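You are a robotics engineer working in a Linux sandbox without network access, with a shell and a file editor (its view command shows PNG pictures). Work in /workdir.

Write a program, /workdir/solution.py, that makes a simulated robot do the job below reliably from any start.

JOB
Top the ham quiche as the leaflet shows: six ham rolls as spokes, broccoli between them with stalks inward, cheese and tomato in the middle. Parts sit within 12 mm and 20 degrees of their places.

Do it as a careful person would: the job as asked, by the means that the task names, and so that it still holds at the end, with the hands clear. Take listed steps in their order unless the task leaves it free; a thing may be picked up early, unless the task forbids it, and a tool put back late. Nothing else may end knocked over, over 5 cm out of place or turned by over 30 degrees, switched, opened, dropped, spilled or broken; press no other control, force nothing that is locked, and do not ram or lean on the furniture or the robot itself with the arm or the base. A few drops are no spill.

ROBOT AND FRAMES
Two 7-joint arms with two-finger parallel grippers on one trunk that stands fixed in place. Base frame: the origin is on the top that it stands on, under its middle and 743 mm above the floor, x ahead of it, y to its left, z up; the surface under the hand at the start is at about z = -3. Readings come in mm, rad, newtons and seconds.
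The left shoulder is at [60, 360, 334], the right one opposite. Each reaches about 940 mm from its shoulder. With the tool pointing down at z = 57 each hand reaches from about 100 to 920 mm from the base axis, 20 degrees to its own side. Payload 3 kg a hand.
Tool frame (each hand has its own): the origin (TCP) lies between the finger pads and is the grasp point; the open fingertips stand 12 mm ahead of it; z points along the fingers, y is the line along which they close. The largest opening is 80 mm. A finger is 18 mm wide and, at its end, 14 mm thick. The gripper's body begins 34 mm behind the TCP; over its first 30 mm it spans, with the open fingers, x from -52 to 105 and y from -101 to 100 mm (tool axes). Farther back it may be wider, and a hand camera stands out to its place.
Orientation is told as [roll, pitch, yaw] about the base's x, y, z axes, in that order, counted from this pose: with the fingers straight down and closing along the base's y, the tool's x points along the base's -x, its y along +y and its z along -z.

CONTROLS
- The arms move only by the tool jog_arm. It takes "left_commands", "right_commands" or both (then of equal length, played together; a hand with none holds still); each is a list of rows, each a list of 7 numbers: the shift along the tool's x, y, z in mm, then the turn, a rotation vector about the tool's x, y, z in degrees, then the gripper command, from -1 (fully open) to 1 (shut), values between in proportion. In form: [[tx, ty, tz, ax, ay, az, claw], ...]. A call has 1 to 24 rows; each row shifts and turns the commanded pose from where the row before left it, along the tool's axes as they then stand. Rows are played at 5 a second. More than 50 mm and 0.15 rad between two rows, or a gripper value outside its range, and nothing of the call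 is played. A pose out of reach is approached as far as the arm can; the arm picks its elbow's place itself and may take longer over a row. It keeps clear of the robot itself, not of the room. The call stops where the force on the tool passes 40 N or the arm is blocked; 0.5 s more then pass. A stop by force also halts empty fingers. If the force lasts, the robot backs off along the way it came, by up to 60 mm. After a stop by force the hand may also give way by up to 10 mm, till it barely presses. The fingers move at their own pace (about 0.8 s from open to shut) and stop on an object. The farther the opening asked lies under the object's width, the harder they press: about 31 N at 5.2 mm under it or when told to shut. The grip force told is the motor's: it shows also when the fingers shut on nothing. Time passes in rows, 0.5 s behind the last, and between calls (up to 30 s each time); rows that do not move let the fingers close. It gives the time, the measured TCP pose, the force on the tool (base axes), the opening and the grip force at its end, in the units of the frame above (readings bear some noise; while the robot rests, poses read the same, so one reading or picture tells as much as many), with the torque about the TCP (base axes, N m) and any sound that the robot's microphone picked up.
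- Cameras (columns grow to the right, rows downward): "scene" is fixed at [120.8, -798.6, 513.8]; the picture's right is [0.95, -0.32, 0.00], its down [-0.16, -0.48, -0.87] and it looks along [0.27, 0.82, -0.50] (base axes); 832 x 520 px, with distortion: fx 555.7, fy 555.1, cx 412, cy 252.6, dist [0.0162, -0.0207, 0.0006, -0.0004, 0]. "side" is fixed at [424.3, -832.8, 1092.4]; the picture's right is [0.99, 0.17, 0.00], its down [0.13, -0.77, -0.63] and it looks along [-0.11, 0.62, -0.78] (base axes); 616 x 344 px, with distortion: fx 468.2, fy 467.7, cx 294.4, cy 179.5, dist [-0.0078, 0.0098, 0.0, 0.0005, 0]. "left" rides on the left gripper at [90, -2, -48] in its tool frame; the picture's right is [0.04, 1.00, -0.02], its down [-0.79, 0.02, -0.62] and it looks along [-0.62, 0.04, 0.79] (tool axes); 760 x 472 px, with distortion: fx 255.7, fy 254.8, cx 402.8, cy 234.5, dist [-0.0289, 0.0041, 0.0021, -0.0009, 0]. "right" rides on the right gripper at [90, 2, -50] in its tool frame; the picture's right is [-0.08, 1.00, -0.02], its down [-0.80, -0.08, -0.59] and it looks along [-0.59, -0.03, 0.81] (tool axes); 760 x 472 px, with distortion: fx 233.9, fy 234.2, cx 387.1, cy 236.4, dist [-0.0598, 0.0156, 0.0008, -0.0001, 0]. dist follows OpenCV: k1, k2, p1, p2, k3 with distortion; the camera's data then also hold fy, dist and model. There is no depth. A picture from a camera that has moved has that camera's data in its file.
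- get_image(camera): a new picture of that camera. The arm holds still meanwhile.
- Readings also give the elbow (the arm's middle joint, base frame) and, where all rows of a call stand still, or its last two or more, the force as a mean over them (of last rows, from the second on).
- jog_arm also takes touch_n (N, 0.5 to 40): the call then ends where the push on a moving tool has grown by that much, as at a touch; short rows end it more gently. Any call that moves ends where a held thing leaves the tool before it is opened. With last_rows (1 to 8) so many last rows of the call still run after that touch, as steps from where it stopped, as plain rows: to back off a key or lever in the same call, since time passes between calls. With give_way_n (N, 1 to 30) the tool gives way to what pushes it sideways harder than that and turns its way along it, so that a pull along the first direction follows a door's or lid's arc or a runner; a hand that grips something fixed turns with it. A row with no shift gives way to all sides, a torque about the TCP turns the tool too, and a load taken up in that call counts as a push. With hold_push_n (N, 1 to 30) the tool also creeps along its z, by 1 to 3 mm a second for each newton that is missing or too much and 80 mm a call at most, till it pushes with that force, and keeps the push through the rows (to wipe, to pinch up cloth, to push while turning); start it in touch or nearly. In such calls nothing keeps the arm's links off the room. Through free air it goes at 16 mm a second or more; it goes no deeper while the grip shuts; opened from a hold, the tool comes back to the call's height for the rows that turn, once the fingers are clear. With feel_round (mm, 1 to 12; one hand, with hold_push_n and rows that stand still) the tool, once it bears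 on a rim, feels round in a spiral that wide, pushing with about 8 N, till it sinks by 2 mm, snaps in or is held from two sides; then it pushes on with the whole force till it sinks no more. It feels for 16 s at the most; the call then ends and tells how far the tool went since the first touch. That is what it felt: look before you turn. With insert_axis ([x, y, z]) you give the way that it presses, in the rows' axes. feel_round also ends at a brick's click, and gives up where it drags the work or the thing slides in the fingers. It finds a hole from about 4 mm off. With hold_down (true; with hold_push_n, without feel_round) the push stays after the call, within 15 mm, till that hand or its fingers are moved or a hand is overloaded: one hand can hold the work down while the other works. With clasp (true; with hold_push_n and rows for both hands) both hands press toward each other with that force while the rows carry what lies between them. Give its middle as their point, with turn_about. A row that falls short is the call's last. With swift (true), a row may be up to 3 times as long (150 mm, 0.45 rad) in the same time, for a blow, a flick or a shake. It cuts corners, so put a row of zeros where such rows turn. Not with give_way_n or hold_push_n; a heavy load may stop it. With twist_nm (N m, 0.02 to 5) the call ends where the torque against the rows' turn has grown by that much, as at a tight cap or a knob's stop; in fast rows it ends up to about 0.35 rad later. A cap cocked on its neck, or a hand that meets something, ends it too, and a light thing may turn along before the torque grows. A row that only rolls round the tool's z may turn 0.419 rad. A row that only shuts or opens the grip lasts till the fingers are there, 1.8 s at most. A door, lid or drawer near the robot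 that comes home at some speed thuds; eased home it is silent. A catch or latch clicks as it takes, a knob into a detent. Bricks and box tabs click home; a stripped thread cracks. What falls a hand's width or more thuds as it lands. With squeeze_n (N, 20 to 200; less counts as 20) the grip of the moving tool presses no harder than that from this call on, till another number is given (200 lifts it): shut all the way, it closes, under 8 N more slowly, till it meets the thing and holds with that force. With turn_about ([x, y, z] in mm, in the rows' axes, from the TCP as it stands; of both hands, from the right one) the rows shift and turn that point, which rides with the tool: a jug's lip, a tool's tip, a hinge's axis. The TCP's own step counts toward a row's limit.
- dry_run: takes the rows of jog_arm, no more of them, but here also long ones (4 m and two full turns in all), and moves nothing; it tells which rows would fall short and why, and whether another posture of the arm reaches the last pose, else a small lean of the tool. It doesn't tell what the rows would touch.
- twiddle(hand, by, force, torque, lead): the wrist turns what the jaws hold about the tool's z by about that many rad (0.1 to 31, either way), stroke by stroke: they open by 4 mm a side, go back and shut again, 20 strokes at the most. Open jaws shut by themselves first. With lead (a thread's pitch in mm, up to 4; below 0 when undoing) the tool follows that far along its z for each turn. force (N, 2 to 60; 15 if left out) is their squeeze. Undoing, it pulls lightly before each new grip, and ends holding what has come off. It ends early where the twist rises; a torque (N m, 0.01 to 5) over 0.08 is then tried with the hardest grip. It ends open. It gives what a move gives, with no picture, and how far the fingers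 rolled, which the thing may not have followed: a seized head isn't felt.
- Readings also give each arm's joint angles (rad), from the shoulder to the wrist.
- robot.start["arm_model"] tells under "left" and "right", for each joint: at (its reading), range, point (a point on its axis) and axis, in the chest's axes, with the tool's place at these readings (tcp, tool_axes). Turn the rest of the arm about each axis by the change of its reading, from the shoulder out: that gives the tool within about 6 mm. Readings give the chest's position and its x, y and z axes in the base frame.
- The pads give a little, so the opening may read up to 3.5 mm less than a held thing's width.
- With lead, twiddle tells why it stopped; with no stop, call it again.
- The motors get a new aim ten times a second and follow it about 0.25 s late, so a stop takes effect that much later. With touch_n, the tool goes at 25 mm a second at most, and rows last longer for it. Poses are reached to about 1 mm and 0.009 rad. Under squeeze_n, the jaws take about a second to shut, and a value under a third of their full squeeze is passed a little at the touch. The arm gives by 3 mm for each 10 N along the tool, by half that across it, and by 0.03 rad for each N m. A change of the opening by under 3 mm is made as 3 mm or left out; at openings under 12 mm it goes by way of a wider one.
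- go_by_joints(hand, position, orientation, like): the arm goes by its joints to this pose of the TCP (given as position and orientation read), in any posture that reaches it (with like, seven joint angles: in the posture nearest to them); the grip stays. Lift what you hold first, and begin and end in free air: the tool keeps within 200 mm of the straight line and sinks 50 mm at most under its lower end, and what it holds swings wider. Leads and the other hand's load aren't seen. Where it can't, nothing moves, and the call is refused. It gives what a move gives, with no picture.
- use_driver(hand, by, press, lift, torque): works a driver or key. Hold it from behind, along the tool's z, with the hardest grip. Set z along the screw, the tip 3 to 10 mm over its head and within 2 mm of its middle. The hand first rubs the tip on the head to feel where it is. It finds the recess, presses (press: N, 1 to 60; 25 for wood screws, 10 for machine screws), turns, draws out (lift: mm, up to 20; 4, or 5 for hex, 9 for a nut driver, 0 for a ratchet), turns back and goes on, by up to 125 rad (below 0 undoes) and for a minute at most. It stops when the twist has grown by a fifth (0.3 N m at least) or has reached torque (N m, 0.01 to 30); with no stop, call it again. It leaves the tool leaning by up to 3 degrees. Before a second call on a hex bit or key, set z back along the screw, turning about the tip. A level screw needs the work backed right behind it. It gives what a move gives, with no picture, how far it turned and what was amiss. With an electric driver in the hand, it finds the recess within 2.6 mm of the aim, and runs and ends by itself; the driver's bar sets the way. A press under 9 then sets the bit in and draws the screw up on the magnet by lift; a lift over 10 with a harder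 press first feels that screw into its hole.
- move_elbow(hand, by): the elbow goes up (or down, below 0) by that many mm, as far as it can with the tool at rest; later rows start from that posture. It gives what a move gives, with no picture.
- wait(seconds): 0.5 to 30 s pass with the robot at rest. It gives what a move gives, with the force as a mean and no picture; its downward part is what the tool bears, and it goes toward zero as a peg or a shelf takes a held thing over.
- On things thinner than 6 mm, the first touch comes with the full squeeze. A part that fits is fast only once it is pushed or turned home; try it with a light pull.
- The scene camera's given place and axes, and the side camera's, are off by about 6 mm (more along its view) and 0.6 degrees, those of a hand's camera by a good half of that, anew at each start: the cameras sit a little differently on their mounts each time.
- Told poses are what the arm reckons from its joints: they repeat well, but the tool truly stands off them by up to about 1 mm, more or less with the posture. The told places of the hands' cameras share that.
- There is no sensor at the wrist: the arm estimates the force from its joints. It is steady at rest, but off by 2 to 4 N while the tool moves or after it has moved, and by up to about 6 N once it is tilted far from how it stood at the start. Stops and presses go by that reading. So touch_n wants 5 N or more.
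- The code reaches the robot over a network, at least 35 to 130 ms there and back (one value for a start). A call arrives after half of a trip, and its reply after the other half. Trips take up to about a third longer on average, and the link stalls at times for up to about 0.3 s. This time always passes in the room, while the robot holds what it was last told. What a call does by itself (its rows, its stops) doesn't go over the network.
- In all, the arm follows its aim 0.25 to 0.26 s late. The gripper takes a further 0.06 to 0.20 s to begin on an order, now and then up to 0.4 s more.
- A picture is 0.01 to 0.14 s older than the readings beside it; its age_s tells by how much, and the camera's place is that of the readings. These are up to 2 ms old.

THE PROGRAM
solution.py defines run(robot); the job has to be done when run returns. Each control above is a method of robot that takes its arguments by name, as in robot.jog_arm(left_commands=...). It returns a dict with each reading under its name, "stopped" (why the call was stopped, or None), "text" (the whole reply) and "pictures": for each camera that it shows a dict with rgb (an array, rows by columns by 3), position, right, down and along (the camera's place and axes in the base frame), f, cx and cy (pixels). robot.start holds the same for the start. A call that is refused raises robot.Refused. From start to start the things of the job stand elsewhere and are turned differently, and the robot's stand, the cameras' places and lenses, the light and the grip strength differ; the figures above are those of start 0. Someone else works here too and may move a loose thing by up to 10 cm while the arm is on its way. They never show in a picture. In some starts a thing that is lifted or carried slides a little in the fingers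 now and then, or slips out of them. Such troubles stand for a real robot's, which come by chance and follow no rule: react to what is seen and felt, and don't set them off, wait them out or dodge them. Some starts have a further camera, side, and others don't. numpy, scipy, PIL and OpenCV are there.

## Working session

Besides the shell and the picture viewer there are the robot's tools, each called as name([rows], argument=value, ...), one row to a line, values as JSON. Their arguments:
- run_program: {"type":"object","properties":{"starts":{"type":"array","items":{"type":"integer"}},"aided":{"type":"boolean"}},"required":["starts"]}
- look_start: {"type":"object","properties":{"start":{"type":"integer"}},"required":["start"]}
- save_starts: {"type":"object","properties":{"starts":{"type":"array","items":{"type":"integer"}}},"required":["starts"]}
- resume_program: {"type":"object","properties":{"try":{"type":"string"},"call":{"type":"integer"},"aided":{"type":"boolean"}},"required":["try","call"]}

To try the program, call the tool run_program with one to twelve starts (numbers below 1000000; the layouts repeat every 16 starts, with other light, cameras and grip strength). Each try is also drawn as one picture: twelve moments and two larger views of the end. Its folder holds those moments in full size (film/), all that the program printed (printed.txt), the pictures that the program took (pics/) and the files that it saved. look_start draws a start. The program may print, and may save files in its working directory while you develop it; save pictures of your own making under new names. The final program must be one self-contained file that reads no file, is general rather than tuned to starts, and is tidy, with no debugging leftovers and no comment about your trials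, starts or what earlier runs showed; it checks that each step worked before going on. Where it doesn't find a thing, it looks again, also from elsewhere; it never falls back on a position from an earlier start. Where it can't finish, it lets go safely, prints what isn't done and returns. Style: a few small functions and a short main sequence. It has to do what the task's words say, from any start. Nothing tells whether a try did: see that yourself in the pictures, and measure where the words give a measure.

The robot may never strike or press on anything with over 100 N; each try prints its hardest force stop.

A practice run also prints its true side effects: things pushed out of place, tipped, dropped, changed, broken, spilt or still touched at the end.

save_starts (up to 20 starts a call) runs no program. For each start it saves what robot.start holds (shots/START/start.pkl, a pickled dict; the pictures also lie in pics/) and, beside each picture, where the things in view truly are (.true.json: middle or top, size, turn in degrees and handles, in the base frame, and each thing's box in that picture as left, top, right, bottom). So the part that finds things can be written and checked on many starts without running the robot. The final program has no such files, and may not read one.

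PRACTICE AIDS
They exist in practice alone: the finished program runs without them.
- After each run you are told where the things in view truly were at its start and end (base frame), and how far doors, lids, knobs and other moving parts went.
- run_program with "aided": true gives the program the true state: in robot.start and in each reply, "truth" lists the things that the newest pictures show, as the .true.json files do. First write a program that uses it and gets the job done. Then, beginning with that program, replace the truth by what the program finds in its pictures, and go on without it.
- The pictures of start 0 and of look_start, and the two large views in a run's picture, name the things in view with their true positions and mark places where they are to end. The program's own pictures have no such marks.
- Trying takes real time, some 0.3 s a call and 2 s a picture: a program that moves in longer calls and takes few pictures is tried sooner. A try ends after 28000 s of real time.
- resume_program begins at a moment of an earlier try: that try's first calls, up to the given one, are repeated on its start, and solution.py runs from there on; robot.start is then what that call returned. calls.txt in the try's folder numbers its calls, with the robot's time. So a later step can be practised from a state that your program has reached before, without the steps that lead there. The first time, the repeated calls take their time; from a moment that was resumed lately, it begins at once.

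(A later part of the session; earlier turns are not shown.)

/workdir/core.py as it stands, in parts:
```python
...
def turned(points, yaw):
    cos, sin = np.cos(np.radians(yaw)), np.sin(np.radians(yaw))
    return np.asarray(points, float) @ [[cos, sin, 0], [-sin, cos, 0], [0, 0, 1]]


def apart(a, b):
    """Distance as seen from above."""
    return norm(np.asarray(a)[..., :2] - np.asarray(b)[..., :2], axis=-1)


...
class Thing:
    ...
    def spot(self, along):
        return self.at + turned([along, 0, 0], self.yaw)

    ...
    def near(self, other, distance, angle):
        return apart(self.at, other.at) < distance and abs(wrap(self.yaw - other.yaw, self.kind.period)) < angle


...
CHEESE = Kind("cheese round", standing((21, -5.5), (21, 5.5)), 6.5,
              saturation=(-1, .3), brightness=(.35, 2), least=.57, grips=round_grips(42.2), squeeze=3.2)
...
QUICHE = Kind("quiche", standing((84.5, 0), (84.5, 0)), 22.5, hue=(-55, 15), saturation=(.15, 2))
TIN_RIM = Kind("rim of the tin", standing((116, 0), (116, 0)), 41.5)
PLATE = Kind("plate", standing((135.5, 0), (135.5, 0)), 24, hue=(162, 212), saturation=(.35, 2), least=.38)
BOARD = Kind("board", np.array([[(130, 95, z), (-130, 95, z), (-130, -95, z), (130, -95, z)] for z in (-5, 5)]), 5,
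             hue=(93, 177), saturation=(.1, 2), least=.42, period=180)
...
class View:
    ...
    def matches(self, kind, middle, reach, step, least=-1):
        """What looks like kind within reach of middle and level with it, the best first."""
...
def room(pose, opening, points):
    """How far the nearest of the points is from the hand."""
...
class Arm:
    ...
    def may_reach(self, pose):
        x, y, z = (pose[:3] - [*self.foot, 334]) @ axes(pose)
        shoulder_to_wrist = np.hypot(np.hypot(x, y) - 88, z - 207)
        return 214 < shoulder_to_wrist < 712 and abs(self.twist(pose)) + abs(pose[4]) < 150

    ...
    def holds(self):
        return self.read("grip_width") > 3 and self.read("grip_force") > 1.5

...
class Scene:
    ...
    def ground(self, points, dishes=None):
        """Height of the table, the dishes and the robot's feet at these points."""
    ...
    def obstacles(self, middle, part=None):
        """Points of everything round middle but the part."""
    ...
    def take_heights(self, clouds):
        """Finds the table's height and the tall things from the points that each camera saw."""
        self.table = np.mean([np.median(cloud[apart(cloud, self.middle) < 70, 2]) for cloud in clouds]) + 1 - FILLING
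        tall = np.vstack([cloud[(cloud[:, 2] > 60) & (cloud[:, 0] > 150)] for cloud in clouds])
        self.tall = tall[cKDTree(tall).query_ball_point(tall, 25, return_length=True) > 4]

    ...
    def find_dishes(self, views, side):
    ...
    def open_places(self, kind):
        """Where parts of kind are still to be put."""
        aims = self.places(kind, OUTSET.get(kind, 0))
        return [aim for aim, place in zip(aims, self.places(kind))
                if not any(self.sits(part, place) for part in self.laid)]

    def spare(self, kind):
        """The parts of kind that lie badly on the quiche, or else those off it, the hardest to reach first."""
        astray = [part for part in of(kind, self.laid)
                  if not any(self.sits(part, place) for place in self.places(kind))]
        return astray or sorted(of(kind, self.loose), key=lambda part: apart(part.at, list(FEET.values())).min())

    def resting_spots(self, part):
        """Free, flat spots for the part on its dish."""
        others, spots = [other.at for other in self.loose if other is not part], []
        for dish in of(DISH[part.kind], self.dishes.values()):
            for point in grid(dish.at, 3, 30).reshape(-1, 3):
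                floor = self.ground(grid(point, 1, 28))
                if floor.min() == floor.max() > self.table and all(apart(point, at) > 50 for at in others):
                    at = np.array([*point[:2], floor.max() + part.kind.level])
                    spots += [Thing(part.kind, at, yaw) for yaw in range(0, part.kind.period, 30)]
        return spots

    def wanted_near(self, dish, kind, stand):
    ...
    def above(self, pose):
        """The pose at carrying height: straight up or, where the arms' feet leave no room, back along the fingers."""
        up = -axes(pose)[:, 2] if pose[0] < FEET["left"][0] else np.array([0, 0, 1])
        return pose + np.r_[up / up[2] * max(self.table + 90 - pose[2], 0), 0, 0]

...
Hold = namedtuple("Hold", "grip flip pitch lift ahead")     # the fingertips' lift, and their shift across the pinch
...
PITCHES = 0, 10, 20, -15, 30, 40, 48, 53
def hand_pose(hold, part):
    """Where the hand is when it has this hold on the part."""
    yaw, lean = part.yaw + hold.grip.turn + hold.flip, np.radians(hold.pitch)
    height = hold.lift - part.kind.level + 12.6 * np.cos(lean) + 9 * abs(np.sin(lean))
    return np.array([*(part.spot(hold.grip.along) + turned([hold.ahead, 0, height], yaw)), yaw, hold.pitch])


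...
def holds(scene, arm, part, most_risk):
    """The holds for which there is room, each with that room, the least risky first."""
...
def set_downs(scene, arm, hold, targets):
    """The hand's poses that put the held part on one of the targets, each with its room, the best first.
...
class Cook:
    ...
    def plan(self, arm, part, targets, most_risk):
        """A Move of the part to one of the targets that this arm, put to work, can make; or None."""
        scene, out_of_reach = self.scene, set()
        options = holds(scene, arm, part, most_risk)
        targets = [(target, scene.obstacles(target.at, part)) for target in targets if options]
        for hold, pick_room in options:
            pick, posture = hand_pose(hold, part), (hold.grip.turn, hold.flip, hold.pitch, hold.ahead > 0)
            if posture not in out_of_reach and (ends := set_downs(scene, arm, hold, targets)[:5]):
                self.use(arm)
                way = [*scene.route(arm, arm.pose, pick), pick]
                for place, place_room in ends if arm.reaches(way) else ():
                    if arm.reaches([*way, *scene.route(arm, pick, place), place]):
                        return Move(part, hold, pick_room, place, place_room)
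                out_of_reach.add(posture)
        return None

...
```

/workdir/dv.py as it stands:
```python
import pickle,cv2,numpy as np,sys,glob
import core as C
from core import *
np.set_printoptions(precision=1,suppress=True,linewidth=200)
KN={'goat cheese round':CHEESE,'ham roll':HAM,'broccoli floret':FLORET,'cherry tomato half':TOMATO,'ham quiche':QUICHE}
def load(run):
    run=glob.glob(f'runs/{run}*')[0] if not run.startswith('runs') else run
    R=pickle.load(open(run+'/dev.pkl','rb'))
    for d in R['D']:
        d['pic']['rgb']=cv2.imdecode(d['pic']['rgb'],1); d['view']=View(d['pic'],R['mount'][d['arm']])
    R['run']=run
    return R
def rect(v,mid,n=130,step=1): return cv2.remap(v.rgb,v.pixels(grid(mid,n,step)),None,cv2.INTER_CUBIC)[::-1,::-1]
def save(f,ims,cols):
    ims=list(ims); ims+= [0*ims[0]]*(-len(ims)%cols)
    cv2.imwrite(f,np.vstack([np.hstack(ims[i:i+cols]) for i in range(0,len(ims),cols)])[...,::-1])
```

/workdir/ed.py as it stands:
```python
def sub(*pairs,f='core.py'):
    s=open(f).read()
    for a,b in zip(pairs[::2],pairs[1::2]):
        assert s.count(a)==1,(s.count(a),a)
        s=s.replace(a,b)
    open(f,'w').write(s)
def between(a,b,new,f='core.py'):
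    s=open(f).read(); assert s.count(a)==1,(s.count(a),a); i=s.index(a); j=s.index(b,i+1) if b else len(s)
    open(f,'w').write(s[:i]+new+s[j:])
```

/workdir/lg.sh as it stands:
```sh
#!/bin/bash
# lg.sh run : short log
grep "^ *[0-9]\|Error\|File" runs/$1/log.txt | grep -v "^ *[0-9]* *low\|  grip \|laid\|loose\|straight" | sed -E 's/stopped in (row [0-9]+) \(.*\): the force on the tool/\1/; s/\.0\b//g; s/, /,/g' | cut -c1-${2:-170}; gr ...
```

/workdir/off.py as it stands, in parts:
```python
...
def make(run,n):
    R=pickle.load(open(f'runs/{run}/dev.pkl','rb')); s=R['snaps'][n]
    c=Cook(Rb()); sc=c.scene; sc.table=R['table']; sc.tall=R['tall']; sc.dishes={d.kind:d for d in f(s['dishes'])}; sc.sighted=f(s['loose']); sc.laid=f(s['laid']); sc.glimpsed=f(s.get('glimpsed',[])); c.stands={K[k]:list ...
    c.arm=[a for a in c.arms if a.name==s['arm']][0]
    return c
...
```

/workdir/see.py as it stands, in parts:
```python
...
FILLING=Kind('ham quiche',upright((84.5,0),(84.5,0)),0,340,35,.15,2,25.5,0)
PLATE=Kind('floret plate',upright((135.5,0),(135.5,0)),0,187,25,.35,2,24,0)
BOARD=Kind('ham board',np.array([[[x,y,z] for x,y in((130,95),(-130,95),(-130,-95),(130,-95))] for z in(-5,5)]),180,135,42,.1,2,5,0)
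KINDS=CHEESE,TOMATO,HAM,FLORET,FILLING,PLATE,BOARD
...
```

```bash
cd /workdir && grep "plan.* c\[15" runs/039_start5/log.txt | cut -c1-170; awk '$1>=288 && $1<=300' runs/039_start5/dry.txt | cut -c1-200; python3 - <<'EOF' 2>&1 | sed 's/np.float64//' | cut -c1-200 | tail -20
from off import *
c=make('039_start5',287); sc=c.scene; p=sc.spare(CHEESE)[0]; T=[(t,sc.obstacles(t.at,p)) for t in sc.open_places(CHEESE)]
for a in c.arms:
    H=holds(sc,a,p,14); print(a.name,len(H),sorted({h.pitch for h,_ in H}))
    for pi in PITCHES:
        h=Hold(CHEESE.grips[0],0,pi,2.5,0); print(pi,[int(q[3]) for q,_ in set_downs(sc,a,h,T)],end='; ')
    print()
for y in range(0,360,60):
    pose=hand_pose(Hold(CHEESE.grips[0],0,0,2.5,0),replace(T[0][0],yaw=y)); a=c.arms[0]
    print(pose.round(),a.may_reach(pose),a.may_reach(sc.above(pose)),room(pose,80,sc.tall[apart(sc.tall,pose)<300]))
EOF
```

```text
  383 plan left c[153.1,-213.7,11.3]0(0.84) 1 targets risk 14 False 4 dry 1s hort: row 8, 9 (row 8: the arm would meet the robot's body; short by
  391 plan right c[153.1,-213.7,11.3]0(0.84) 1 targets risk 14 True 2 dry 0s 
293 9 ('left', [156.0, -215.0, 22.0, 330.0, 48.0], [156.0, -215.0, 22.0, 330.0, 48.0]) left hand would fall short: row 8, 9 (row 8: the arm would meet the robot's body; short by 35.0 mm and 0.244 rad;
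294 9 ('left', [156.0, -215.0, 23.0, 330.0, 40.0], [156.0, -215.0, 23.0, 330.0, 40.0]) left hand would fall short: row 8, 9 (row 8: the arm would meet the robot's body; short by 37.0 mm and 0.209 rad;
295 9 ('left', [153.0, -214.0, 23.0, 330.0, 40.0], [153.0, -214.0, 23.0, 330.0, 40.0]) left hand would fall short: row 8, 9 (row 8: the arm would meet the robot's body; short by 40.0 mm and 0.227 rad;
296 9 ('left', [156.0, -215.0, 22.0, 330.0, 53.0], [156.0, -215.0, 22.0, 330.0, 53.0]) left hand would fall short: row 8, 9 (row 8: the arm would meet the robot's body; short by 32.0 mm and 0.262 rad;
left 141 [-15, 0, 10, 20, 30, 40, 48, 53]
0 []; 10 []; 20 []; -15 []; 30 []; 40 [270, 300, 330]; 48 [270, 240]; 53 [270, 240]; 
right 10 [40, 48]
0 []; 10 []; 20 []; -15 []; 30 []; 40 []; 48 []; 53 []; 
[272. 148.  36.   0.   0.] True True -9.685259934140333
[272. 148.  36.  60.   0.] True True 0.21876098934055932
[272. 148.  36. 120.   0.] False False -4.781239010659441
[272. 148.  36. 180.   0.] True True -9.685259934140326
[272. 148.  36. 240.   0.] True True 0.21876098934056643
[272. 148.  36. 300.   0.] True True -15.78123901065944
```

```bash
cd /workdir && python3 - <<'EOF' 2>&1 | cut -c1-260 | tail -40
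import pickle,glob
from core import *
from scipy.sparse.csgraph import connected_components
for r in sorted(glob.glob('runs/02[14]_*')+glob.glob('runs/03[79]_*')):
    R=pickle.load(open(r+'/dev.pkl','rb')); T=R['tall']; t=cKDTree(T)
    n,l=connected_components(t.sparse_distance_matrix(t,45))
    o=[]
    for i in range(n):
        P=T[l==i]
        if P[:,0].min()<450 and len(P)<500: o.append('%d(u%d)@%s'%(len(P),len(np.unique((P/4).round(),axis=0)),P.mean(0).round().astype(int).tolist()))
    big=T[l==np.bincount(l).argmax()]
    print(r[5:].replace('_start',':'),len(big),'x>%.0f'%big[:,0].min(),*o)
EOF
```

```text
021:1 1117 x>524
021:11 2511 x>512
021:12 2167 x>479
021:2 1480 x>534
021:3 1436 x>503 86(u66)@[416, 622, 102]
021:9 2605 x>478
024:0 2767 x>500
024:10 3217 x>473 15(u13)@[404, 665, 95] 2(u2)@[385, 729, 87]
024:13 4331 x>499
024:14 1566 x>496
024:15 3886 x>503
024:27 3003 x>519
024:4 1973 x>523
024:5 4039 x>397
024:6 3196 x>492
024:7 4584 x>443 166(u118)@[304, 647, 96] 4(u4)@[258, 840, 101]
024:8 2572 x>501
037:10 3070 x>472 12(u11)@[403, 667, 95] 2(u1)@[385, 728, 88]
037:13 4477 x>490
037:4 1896 x>521
037:5 4188 x>398 2(u2)@[263, 211, 73]
037:7 4431 x>447 105(u68)@[313, 611, 96] 1(u1)@[363, 594, 169] 60(u40)@[279, 723, 85]
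037:8 2504 x>505
039:11 2486 x>511
039:4 1874 x>522 4(u3)@[227, -19, 70]
039:5 4122 x>389 5(u4)@[257, 191, 76]
039:8 2673 x>507
```

```bash
cd /workdir && cat > e7.py <<'EOF'
from ed import *
sub('''        tall = np.vstack([cloud[(cloud[:, 2] > 60) & (cloud[:, 0] > 150)] for cloud in clouds])
        self.tall = tall[cKDTree(tall).query_ball_point(tall, 25, return_length=True) > 4]''',
'''        points = np.vstack(clouds)
        tall = points[(points[:, 2] > 60) & (points[:, 0] > 150) & (self.ground(points) == self.table)]
        self.tall = tall[cKDTree(tall).query_ball_point(tall, 30, return_length=True) > 10]''',
'''                    spots += [Thing(part.kind, at, yaw) for yaw in range(0, part.kind.period, 30)]
        return spots
''','''                    spots += [Thing(part.kind, at, yaw) for yaw in range(0, part.kind.period, 30)]
        return [spot for spot in spots if not spot.near(part, 40, 45)]
''',
'set_downs(scene, arm, hold, targets)[:5]','set_downs(scene, arm, hold, targets)[:10]')
EOF
python3 e7.py; cat core.py devtail.py > solution.py
```

```text
(no output)
```

run_program(starts=[4,5], aided=true)

```text
start 4: the program ran to its end; ended at 1071 s after 627 calls; force stops 0; side effects: none; picture: runs/040_start4/film.png
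truly, at the start (base frame, mm): ham quiche middle [321.0, -19.0, 18.0], turned -103.0 degrees; broccoli floret middle [287.0, 344.0, 7.0], turned 105.0 degrees; broccoli floret middle [190.0, 360.0, 3.0], turned -58.0 degrees; broccoli floret middle [277.0, 241.0, 7.0], turned 138.0 degrees; broccoli floret middle [381.0, 483.0, 3.0], turned -64.0 degrees; broccoli floret middle [352.0, 305.0, 7.0], turned -28.0 degrees; broccoli floret middle [330.0, 246.0, 7.0], turned 135.0 degrees; ham roll middle [291.0, -187.0, 13.0], turned 157.0 degrees; ham roll middle [298.0, -242.0, 13.0], turned 3.0 degrees; ham roll middle [284.0, -297.0, 13.0], turned -162.0 degrees; ham roll middle [369.0, -183.0, 13.0], turned -53.0 degrees; ham roll middle [388.0, -231.0, 13.0], turned 16.0 degrees; ham roll middle [380.0, -297.0, 13.0], turned -123.0 degrees; goat cheese round middle [311.0, -432.0, 6.0], turned -46.0 degrees; cherry tomato half middle [231.0, -306.0, 8.0], turned 146.0 degrees; quiche leaflet middle [599.0, 88.0, 127.0], turned -87.0 degrees
truly, at the end (base frame, mm): ham quiche middle [321.0, -18.0, 18.0], turned -103.0 degrees; broccoli floret middle [292.0, 36.0, 29.0], turned 119.0 degrees; broccoli floret middle [259.0, -19.0, 29.0], turned -179.0 degrees; broccoli floret middle [384.0, -18.0, 29.0], turned 1.0 degrees; broccoli floret middle [353.0, -72.0, 29.0], turned -61.0 degrees; broccoli floret middle [292.0, -72.0, 29.0], turned -120.0 degrees; broccoli floret middle [352.0, 37.0, 29.0], turned 58.0 degrees; ham roll middle [322.0, -72.0, 29.0], turned 90.0 degrees; ham roll middle [322.0, 37.0, 29.0], turned 90.0 degrees; ham roll middle [274.0, -45.0, 29.0], turned -150.0 degrees; ham roll middle [369.0, 9.0, 29.0], turned -150.0 degrees;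 ham roll middle [370.0, -45.0, 29.0], turned 150.0 degrees; ham roll middle [273.0, 9.0, 29.0], turned -30.0 degrees; goat cheese round middle [323.0, -20.0, 27.0], turned 132.0 degrees; cherry tomato half middle [323.0, -16.0, 42.0], turned -124.0 degrees; small juice bottle middle [332.0, 690.0, 46.0], turned 96.0 degrees
truly, parts that move: window handle turns from 0 (shut) to 90 (open) degrees: 0 at the start, 0 to 0 on the way, 0 at the end
The quiche is topped.

start 5: the program ran to its end; ended at 1093 s after 719 calls; force stops 0; side effects: none; picture: runs/040_start5/film.png
truly, at the start (base frame, mm): ham quiche middle [272.0, 147.0, 19.0], turned -123.0 degrees; broccoli floret middle [313.0, 499.0, 8.0], turned -68.0 degrees; broccoli floret middle [265.0, 434.0, 8.0], turned 45.0 degrees; broccoli floret middle [270.0, 385.0, 8.0], turned 16.0 degrees; broccoli floret middle [388.0, 480.0, 8.0], turned 106.0 degrees; broccoli floret middle [376.0, 400.0, 8.0], turned 88.0 degrees; broccoli floret middle [336.0, 363.0, 8.0], turned -172.0 degrees; ham roll middle [127.0, -57.0, 13.0], turned -25.0 degrees; ham roll middle [120.0, -104.0, 13.0], turned -15.0 degrees; ham roll middle [90.0, -153.0, 13.0], turned -10.0 degrees; ham roll middle [211.0, -51.0, 13.0], turned 157.0 degrees; ham roll middle [209.0, -106.0, 13.0], turned 10.0 degrees; ham roll middle [184.0, -168.0, 13.0], turned 50.0 degrees; goat cheese round middle [10.0, -243.0, 8.0], turned -159.0 degrees; cherry tomato half middle [58.0, -72.0, 10.0], turned -63.0 degrees; quiche leaflet middle [498.0, 68.0, 128.0], turned -104.0 degrees
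truly, at the end (base frame, mm): ham quiche middle [272.0, 147.0, 19.0], turned -123.0 degrees; broccoli floret middle [304.0, 95.0, 30.0], turned -60.0 degrees; broccoli floret middle [302.0, 198.0, 30.0], turned 62.0 degrees; broccoli floret middle [240.0, 95.0, 30.0], turned -121.0 degrees; broccoli floret middle [241.0, 204.0, 30.0], turned 120.0 degrees; broccoli floret middle [335.0, 149.0, 30.0], turned -8.0 degrees; broccoli floret middle [205.0, 148.0, 30.0], turned -180.0 degrees; ham roll middle [321.0, 175.0, 29.0], turned -150.0 degrees; ham roll middle [319.0, 120.0, 29.0], turned 150.0 degrees; ham roll middle [272.0, 94.0, 29.0], turned 90.0 degrees; ham roll middle [224.0, 120.0, 29.0], turned 30.0 degrees; ham roll middle [225.0, 175.0, 29.0], turned 150.0 degrees; ham roll middle [271.0, 202.0, 29.0], turned 90.0 degrees; goat cheese round middle [272.0, 147.0, 28.0], turned -160.0 degrees; cherry tomato half middle [273.0, 147.0, 43.0], turned 63.0 degrees; window handle middle [565.0, -439.0, 482.0], turned to 0.0 degrees (shut 0.0, open 90.0)
truly, parts that move: window handle turns from 0 (shut) to 90 (open) degrees: 0 at the start, 0 to 0 on the way, 0 at the end
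The quiche is topped.
```

```bash
cd /workdir && cp core.py core_040.py; ./lg.sh 040_start4 150 | awk '$1>=380 && $1<=720 || $1>900' | grep -v "False [0-9]"; echo; ./lg.sh 040_start5 150 | grep -v "plan" | head -30
```

```text
  410 MOVE call 256 left b[381.1,482.7,2.8]295(0.65) (5.5,0) (0,0,2.5,0) room 24.1 -> [356,-77,37,300,0] room 5.1
  441 SLIDE call 271 p[311.3,290,18.3]0(0.67) 38 goals [[341.7,259.6,18.3]]
  457 slid True
  515 SLIDE call 318 p[340.6,260.4,18.3]0(0.69) 1 goals [[341.3,238.1,18.3]]
  536 slid True
  599 SLIDE call 370 p[342.8,237.9,18.3]0(0.70) 0 goals []
  599 slid False
  608 plan left b[190.3,359.9,2.8]300(0.72) 150 targets risk inf True 2 dry 0s 
  608 MOVE call 378 left b[190.3,359.9,2.8]300(0.72) (0,90) (0,48,5,3) room 3.4 -> [313,235,19,270,48] room 7.8
  696 MOVE call 429 left b[313.3,238.1,6.8]179(0.65) (5.5,0) (180,10,2.5,0) room 22.6 -> [253,-18,38,360,10] room 4.1
  911 MOVE call 542 right h[389.3,-230.9,12.3]17(0.89) (0,0) (0,0,5,0) room 14.6 -> [370,-45,51,510,0] room 6.6
  946 MOVE call 562 right t[233,-305.8,11.3]0(0.70) (0,45) (0,40,2.5,0) room 30 -> [321,-18,56,135,40] room 19.2
  976 TROUBLE in jog row 16 changed by as mu 
  987 SLIDE call 583 p[342.4,237.8,18.3]0(0.70) 2 goals [[311.3,290,18.3]]
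 1015 slid True
 1071 END real 1188s cpu 190s
  987 laid [321.7, -17.7] c0:1.9,-3.3,0 b300:3.1,0.5,-2 b240:2.7,1.9,-1 b0:3.7,-0.4,0 b120:1.8,-1.2,-1 b60:3.9,0.6,-2 b180:4.0,0.9,0 h270:1.8,1.0,0 h90:2.9,-1.7,0 h210:2.3,-0.1,-0 h30:3.0,0.2,0 h330:3.3,1.6,-0 h150:3.1,1.6,0 t0:1.5,2.3,0

  123 set up call 120 table -5 tall 4210 [[0.8,2,-8.4,-0,-0,0.2],[2,3.2,8.4,-0,-0.1,0]]
  208 SLIDE call 184 B[146.2,-143,-0]76(0.77) 2 goals [[156.6,-101.3,-0]]
  226 slid True
  320 MOVE call 269 right c[12.6,-243.3,1.5]0(0.89) (0,75) (0,48,2.5,3) room 6.2 -> [273,151,40,75,48] room 5.9
  356 MOVE call 288 right b[269.1,384.9,7.5]17(0.72) (5.5,0) (180,0,2.5,-3) room 4.5 -> [308,86,41,480,0] room 3.4
  411 MOVE call 312 left b[305.3,93.8,30]288(0.70) (5.5,0) (0,0,5,-6) room 5.7 -> [241,94,40,240,0] room 10.3
  459 MOVE call 338 left b[312,499.6,7.5]292(0.75) (5.5,0) (0,-15,2.5,0) room 10.3 -> [306,88,39,300,-15] room 3.1
  506 MOVE call 363 left b[375.9,400,7.5]87(0.78) (5.5,0) (0,0,2.5,0) room 6.7 -> [340,148,38,0,0] room 5
  556 MOVE call 395 left b[264.3,434,7.5]46(0.80) (5.5,-10) (0,20,2.5,6) room 10.6 -> [310,212,46,50,20] room 3.5
  586 MOVE call 412 left b[335.6,363.4,7.5]190(0.68) (0,90) (0,30,2.5,0) room 7.3 -> [325,376,18,420,30] room 7.8
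  685 MOVE call 470 right b[324.7,374.4,7.5]328(0.74) (5.5,0) (180,0,2.5,3) room 4.9 -> [207,148,38,360,0] room 8
  717 SLIDE call 487 p[325,436.3,19]0(0.68) 0 goals []
  717 slid False
  730 MOVE call 492 left b[387.7,479.8,7.5]103(0.70) (-12,0) (180,20,2.5,0) room 4.3 -> [247,192,40,300,20] room 13
  761 MOVE call 510 left h[126.4,-161.8,13]170(0.86) (0,0) (0,0,5,0) room 15.3 -> [272,92,52,270,0] room 7
  812 MOVE call 531 right h[221.8,-176,13]49(0.84) (0,0) (0,20,5,-3) room 20.5 -> [272,201,54,90,20] room 5.3
  853 MOVE call 551 left h[156.2,-111.7,13]166(0.86) (0,0) (0,0,5,0) room 8.2 -> [321,120,52,330,0] room 5
  900 MOVE call 573 right h[246,-113.6,13]12(0.88) (0,0) (0,0,5,0) room 11.1 -> [224,176,52,150,0] room 7.5
  934 MOVE call 592 right h[162.6,-65.2,13]156(0.88) (0,0) (0,0,5,0) room 23.4 -> [321,176,52,30,0] room 4.9
  981 MOVE call 613 right h[246.9,-56.7,13]157(0.88) (0,0) (0,0,5,0) room 14.6 -> [224,120,52,390,0] room 4.4
 1031 MOVE call 694 left t[63.8,-71.8,3.5]0(0.73) (0,165) (0,0,2.5,0) room 28.5 -> [272,148,57,285,0] room 30
 1093 END real 1214s cpu 159s
 1069 laid [272.0, 147.8] c0:0.4,-0.5,0 b180:8.1,-1.1,0 b300:2.0,1.5,-0 b240:2.4,-1.3,-1 b60:-0.3,-0.3,3 b120:6.2,-1.5,1 b0:4.8,2.1,-7 h270:1.5,0.5,-0 h90:2.4,0.3,0 h210:3.0,0.1,0 h30:3.6,-0.4,1 h150:2.8,-0.6,0 h330:2.0,0.6,-1 t0:0.7,-0.4,0
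```

View /workdir/runs/040_start5/film.png

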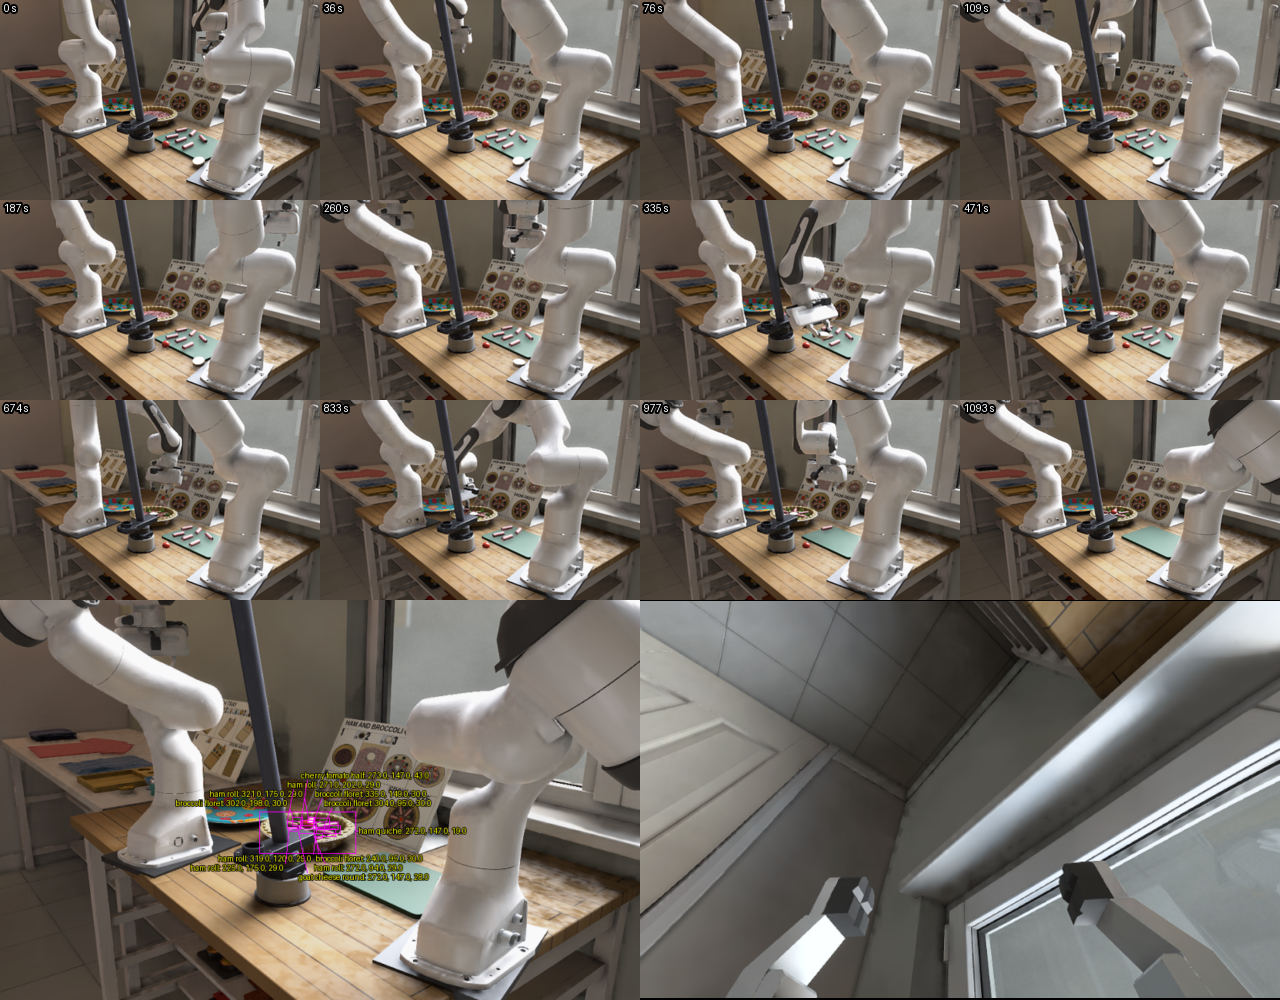

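```bash
cd /workdir && cat > q.py <<'EOF'
from dv import *
from itertools import groupby
for run in sys.argv[1:]:
    R=load(run); o=[]
    for (tag,arm),D in groupby(R['D'],key=lambda d:(d['tag'],d['arm'])):
        D=list(D)
        if tag!='survey': continue
        sc=Scene(); sc.table=R['table']; sc.find_dishes([d['view'] for d in D[:12]],1 if arm=='left' else -1)
        T={x['name']:x['centre'] for d in R['D'] if d['clock']<=D[:12][-1]['clock'] for x in d['truth'] or [] if 'centre' in x}
        o.append('%s%d:'%(arm[0],D[0]['clock'])+','.join('%s%.2f/%.0f'%(n[0] if k is not BOARD else 'B',sc.dishes[k].score,apart(sc.dishes[k].at,T.get(n,[0,0]))) for k,n in ((QUICHE,'ham quiche'),(PLATE,'floret plate'),(BOARD,'ham board')) if k in sc.dishes))
    print(run,' '.join(o).replace('0.','.'),flush=True)
EOF
python3 q.py 040_start4 037_start7 & python3 q.py 024_start27 024_start10 | cat; wait
```

```text
040_start4 l13:h.73/2,f.67/1,B.71/2 r73:h.72/2,f.55/1,B.79/0 l463:h.59/1,f.69/2,B.72/3 l542:h.59/1,f.70/0,B.72/2 l644:h.62/1,f.70/1,B.72/2 l1030:h.51/1,f.69/1,B.83/3
024_start27 l14:h.73/2,f.62/0,B.76/1 r79:h.74/3,B.75/0 l350:h.63/2,f.64/0,B.75/2 l442:h.63/2,f.63/0,B.75/2 l664:h.59/2,f.64/0,B.79/2 r832:h.55/2,B.79/1 r993:h.52/3,B.82/0 r1110:B.83/1
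037_start7 l15:h.70/2,f.66/1 r82:h.71/1,f.66/1,B.73/0 l459:h.59/2,f.69/2 l526:h.58/2,f.69/2 r862:h.51/1,f.69/1,B.82/1 l1049:h.50/2,f.69/1
024_start10 l14:h.67/0,f.66/1 r76:h.72/0,f.68/2,B.76/1 r175:h.73/1,f.68/1,B.78/1 l537:h.57/0,f.68/1 r903:f.70/1,B.87/2
```

```bash
cd /workdir && cat > q2.py <<'EOF'
from dv import *
rng=np.random.default_rng(0)
for run in sys.argv[1:]:
    R=load(run); o={}
    for d in R['D']:
        T=[x['centre'] for x in d['truth'] or [] if x['name']=='ham quiche']
        if d['tag']!='inspect' or not T: continue
        for sh in (0,100):
            m=np.r_[T[0][:2],R['table']+41.5]+turned([sh,0,0],rng.uniform(0,360))
            M=d['view'].matches(TIN_RIM,m,110,2); far=[x.score for x in M if apart(x.at,T[0])>10]
            o.setdefault(sh,[]).append((apart(M[0].at,T[0]),M[0].score,max(far)))
    print(run,*['err %.1f score>%.2f false<%.2f margin %.2f |'%(max(a for a,b,c in v),min(b for a,b,c in v),max(c for a,b,c in v),min(b-c for a,b,c in v)) for v in o.values()],flush=True)
EOF
python3 q2.py 040_start4 037_start7 040_start5 039_start8 & python3 q2.py 024_start27 024_start10 024_start0 024_start14| cat; wait
```

```text
040_start4 err 1.3 score>0.61 false<0.37 margin 0.25 | err 1.3 score>0.61 false<0.37 margin 0.26 |
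024_start27 err 1.6 score>0.57 false<0.44 margin 0.14 | err 1.6 score>0.58 false<0.44 margin 0.15 |
037_start7 err 1.5 score>0.64 false<0.40 margin 0.25 | err 1.5 score>0.65 false<0.40 margin 0.25 |
024_start10 err 0.9 score>0.65 false<0.42 margin 0.24 | err 0.9 score>0.65 false<0.42 margin 0.23 |
040_start5 err 1.1 score>0.62 false<0.42 margin 0.21 | err 1.1 score>0.62 false<0.42 margin 0.21 |
024_start0 err 0.4 score>0.60 false<0.41 margin 0.19 | err 0.4 score>0.60 false<0.41 margin 0.19 |
039_start8 err 1.2 score>0.58 false<0.39 margin 0.19 | err 1.1 score>0.58 false<0.39 margin 0.21 |
024_start14 err 1.4 score>0.63 false<0.41 margin 0.24 | err 1.4 score>0.63 false<0.41 margin 0.23 |
```

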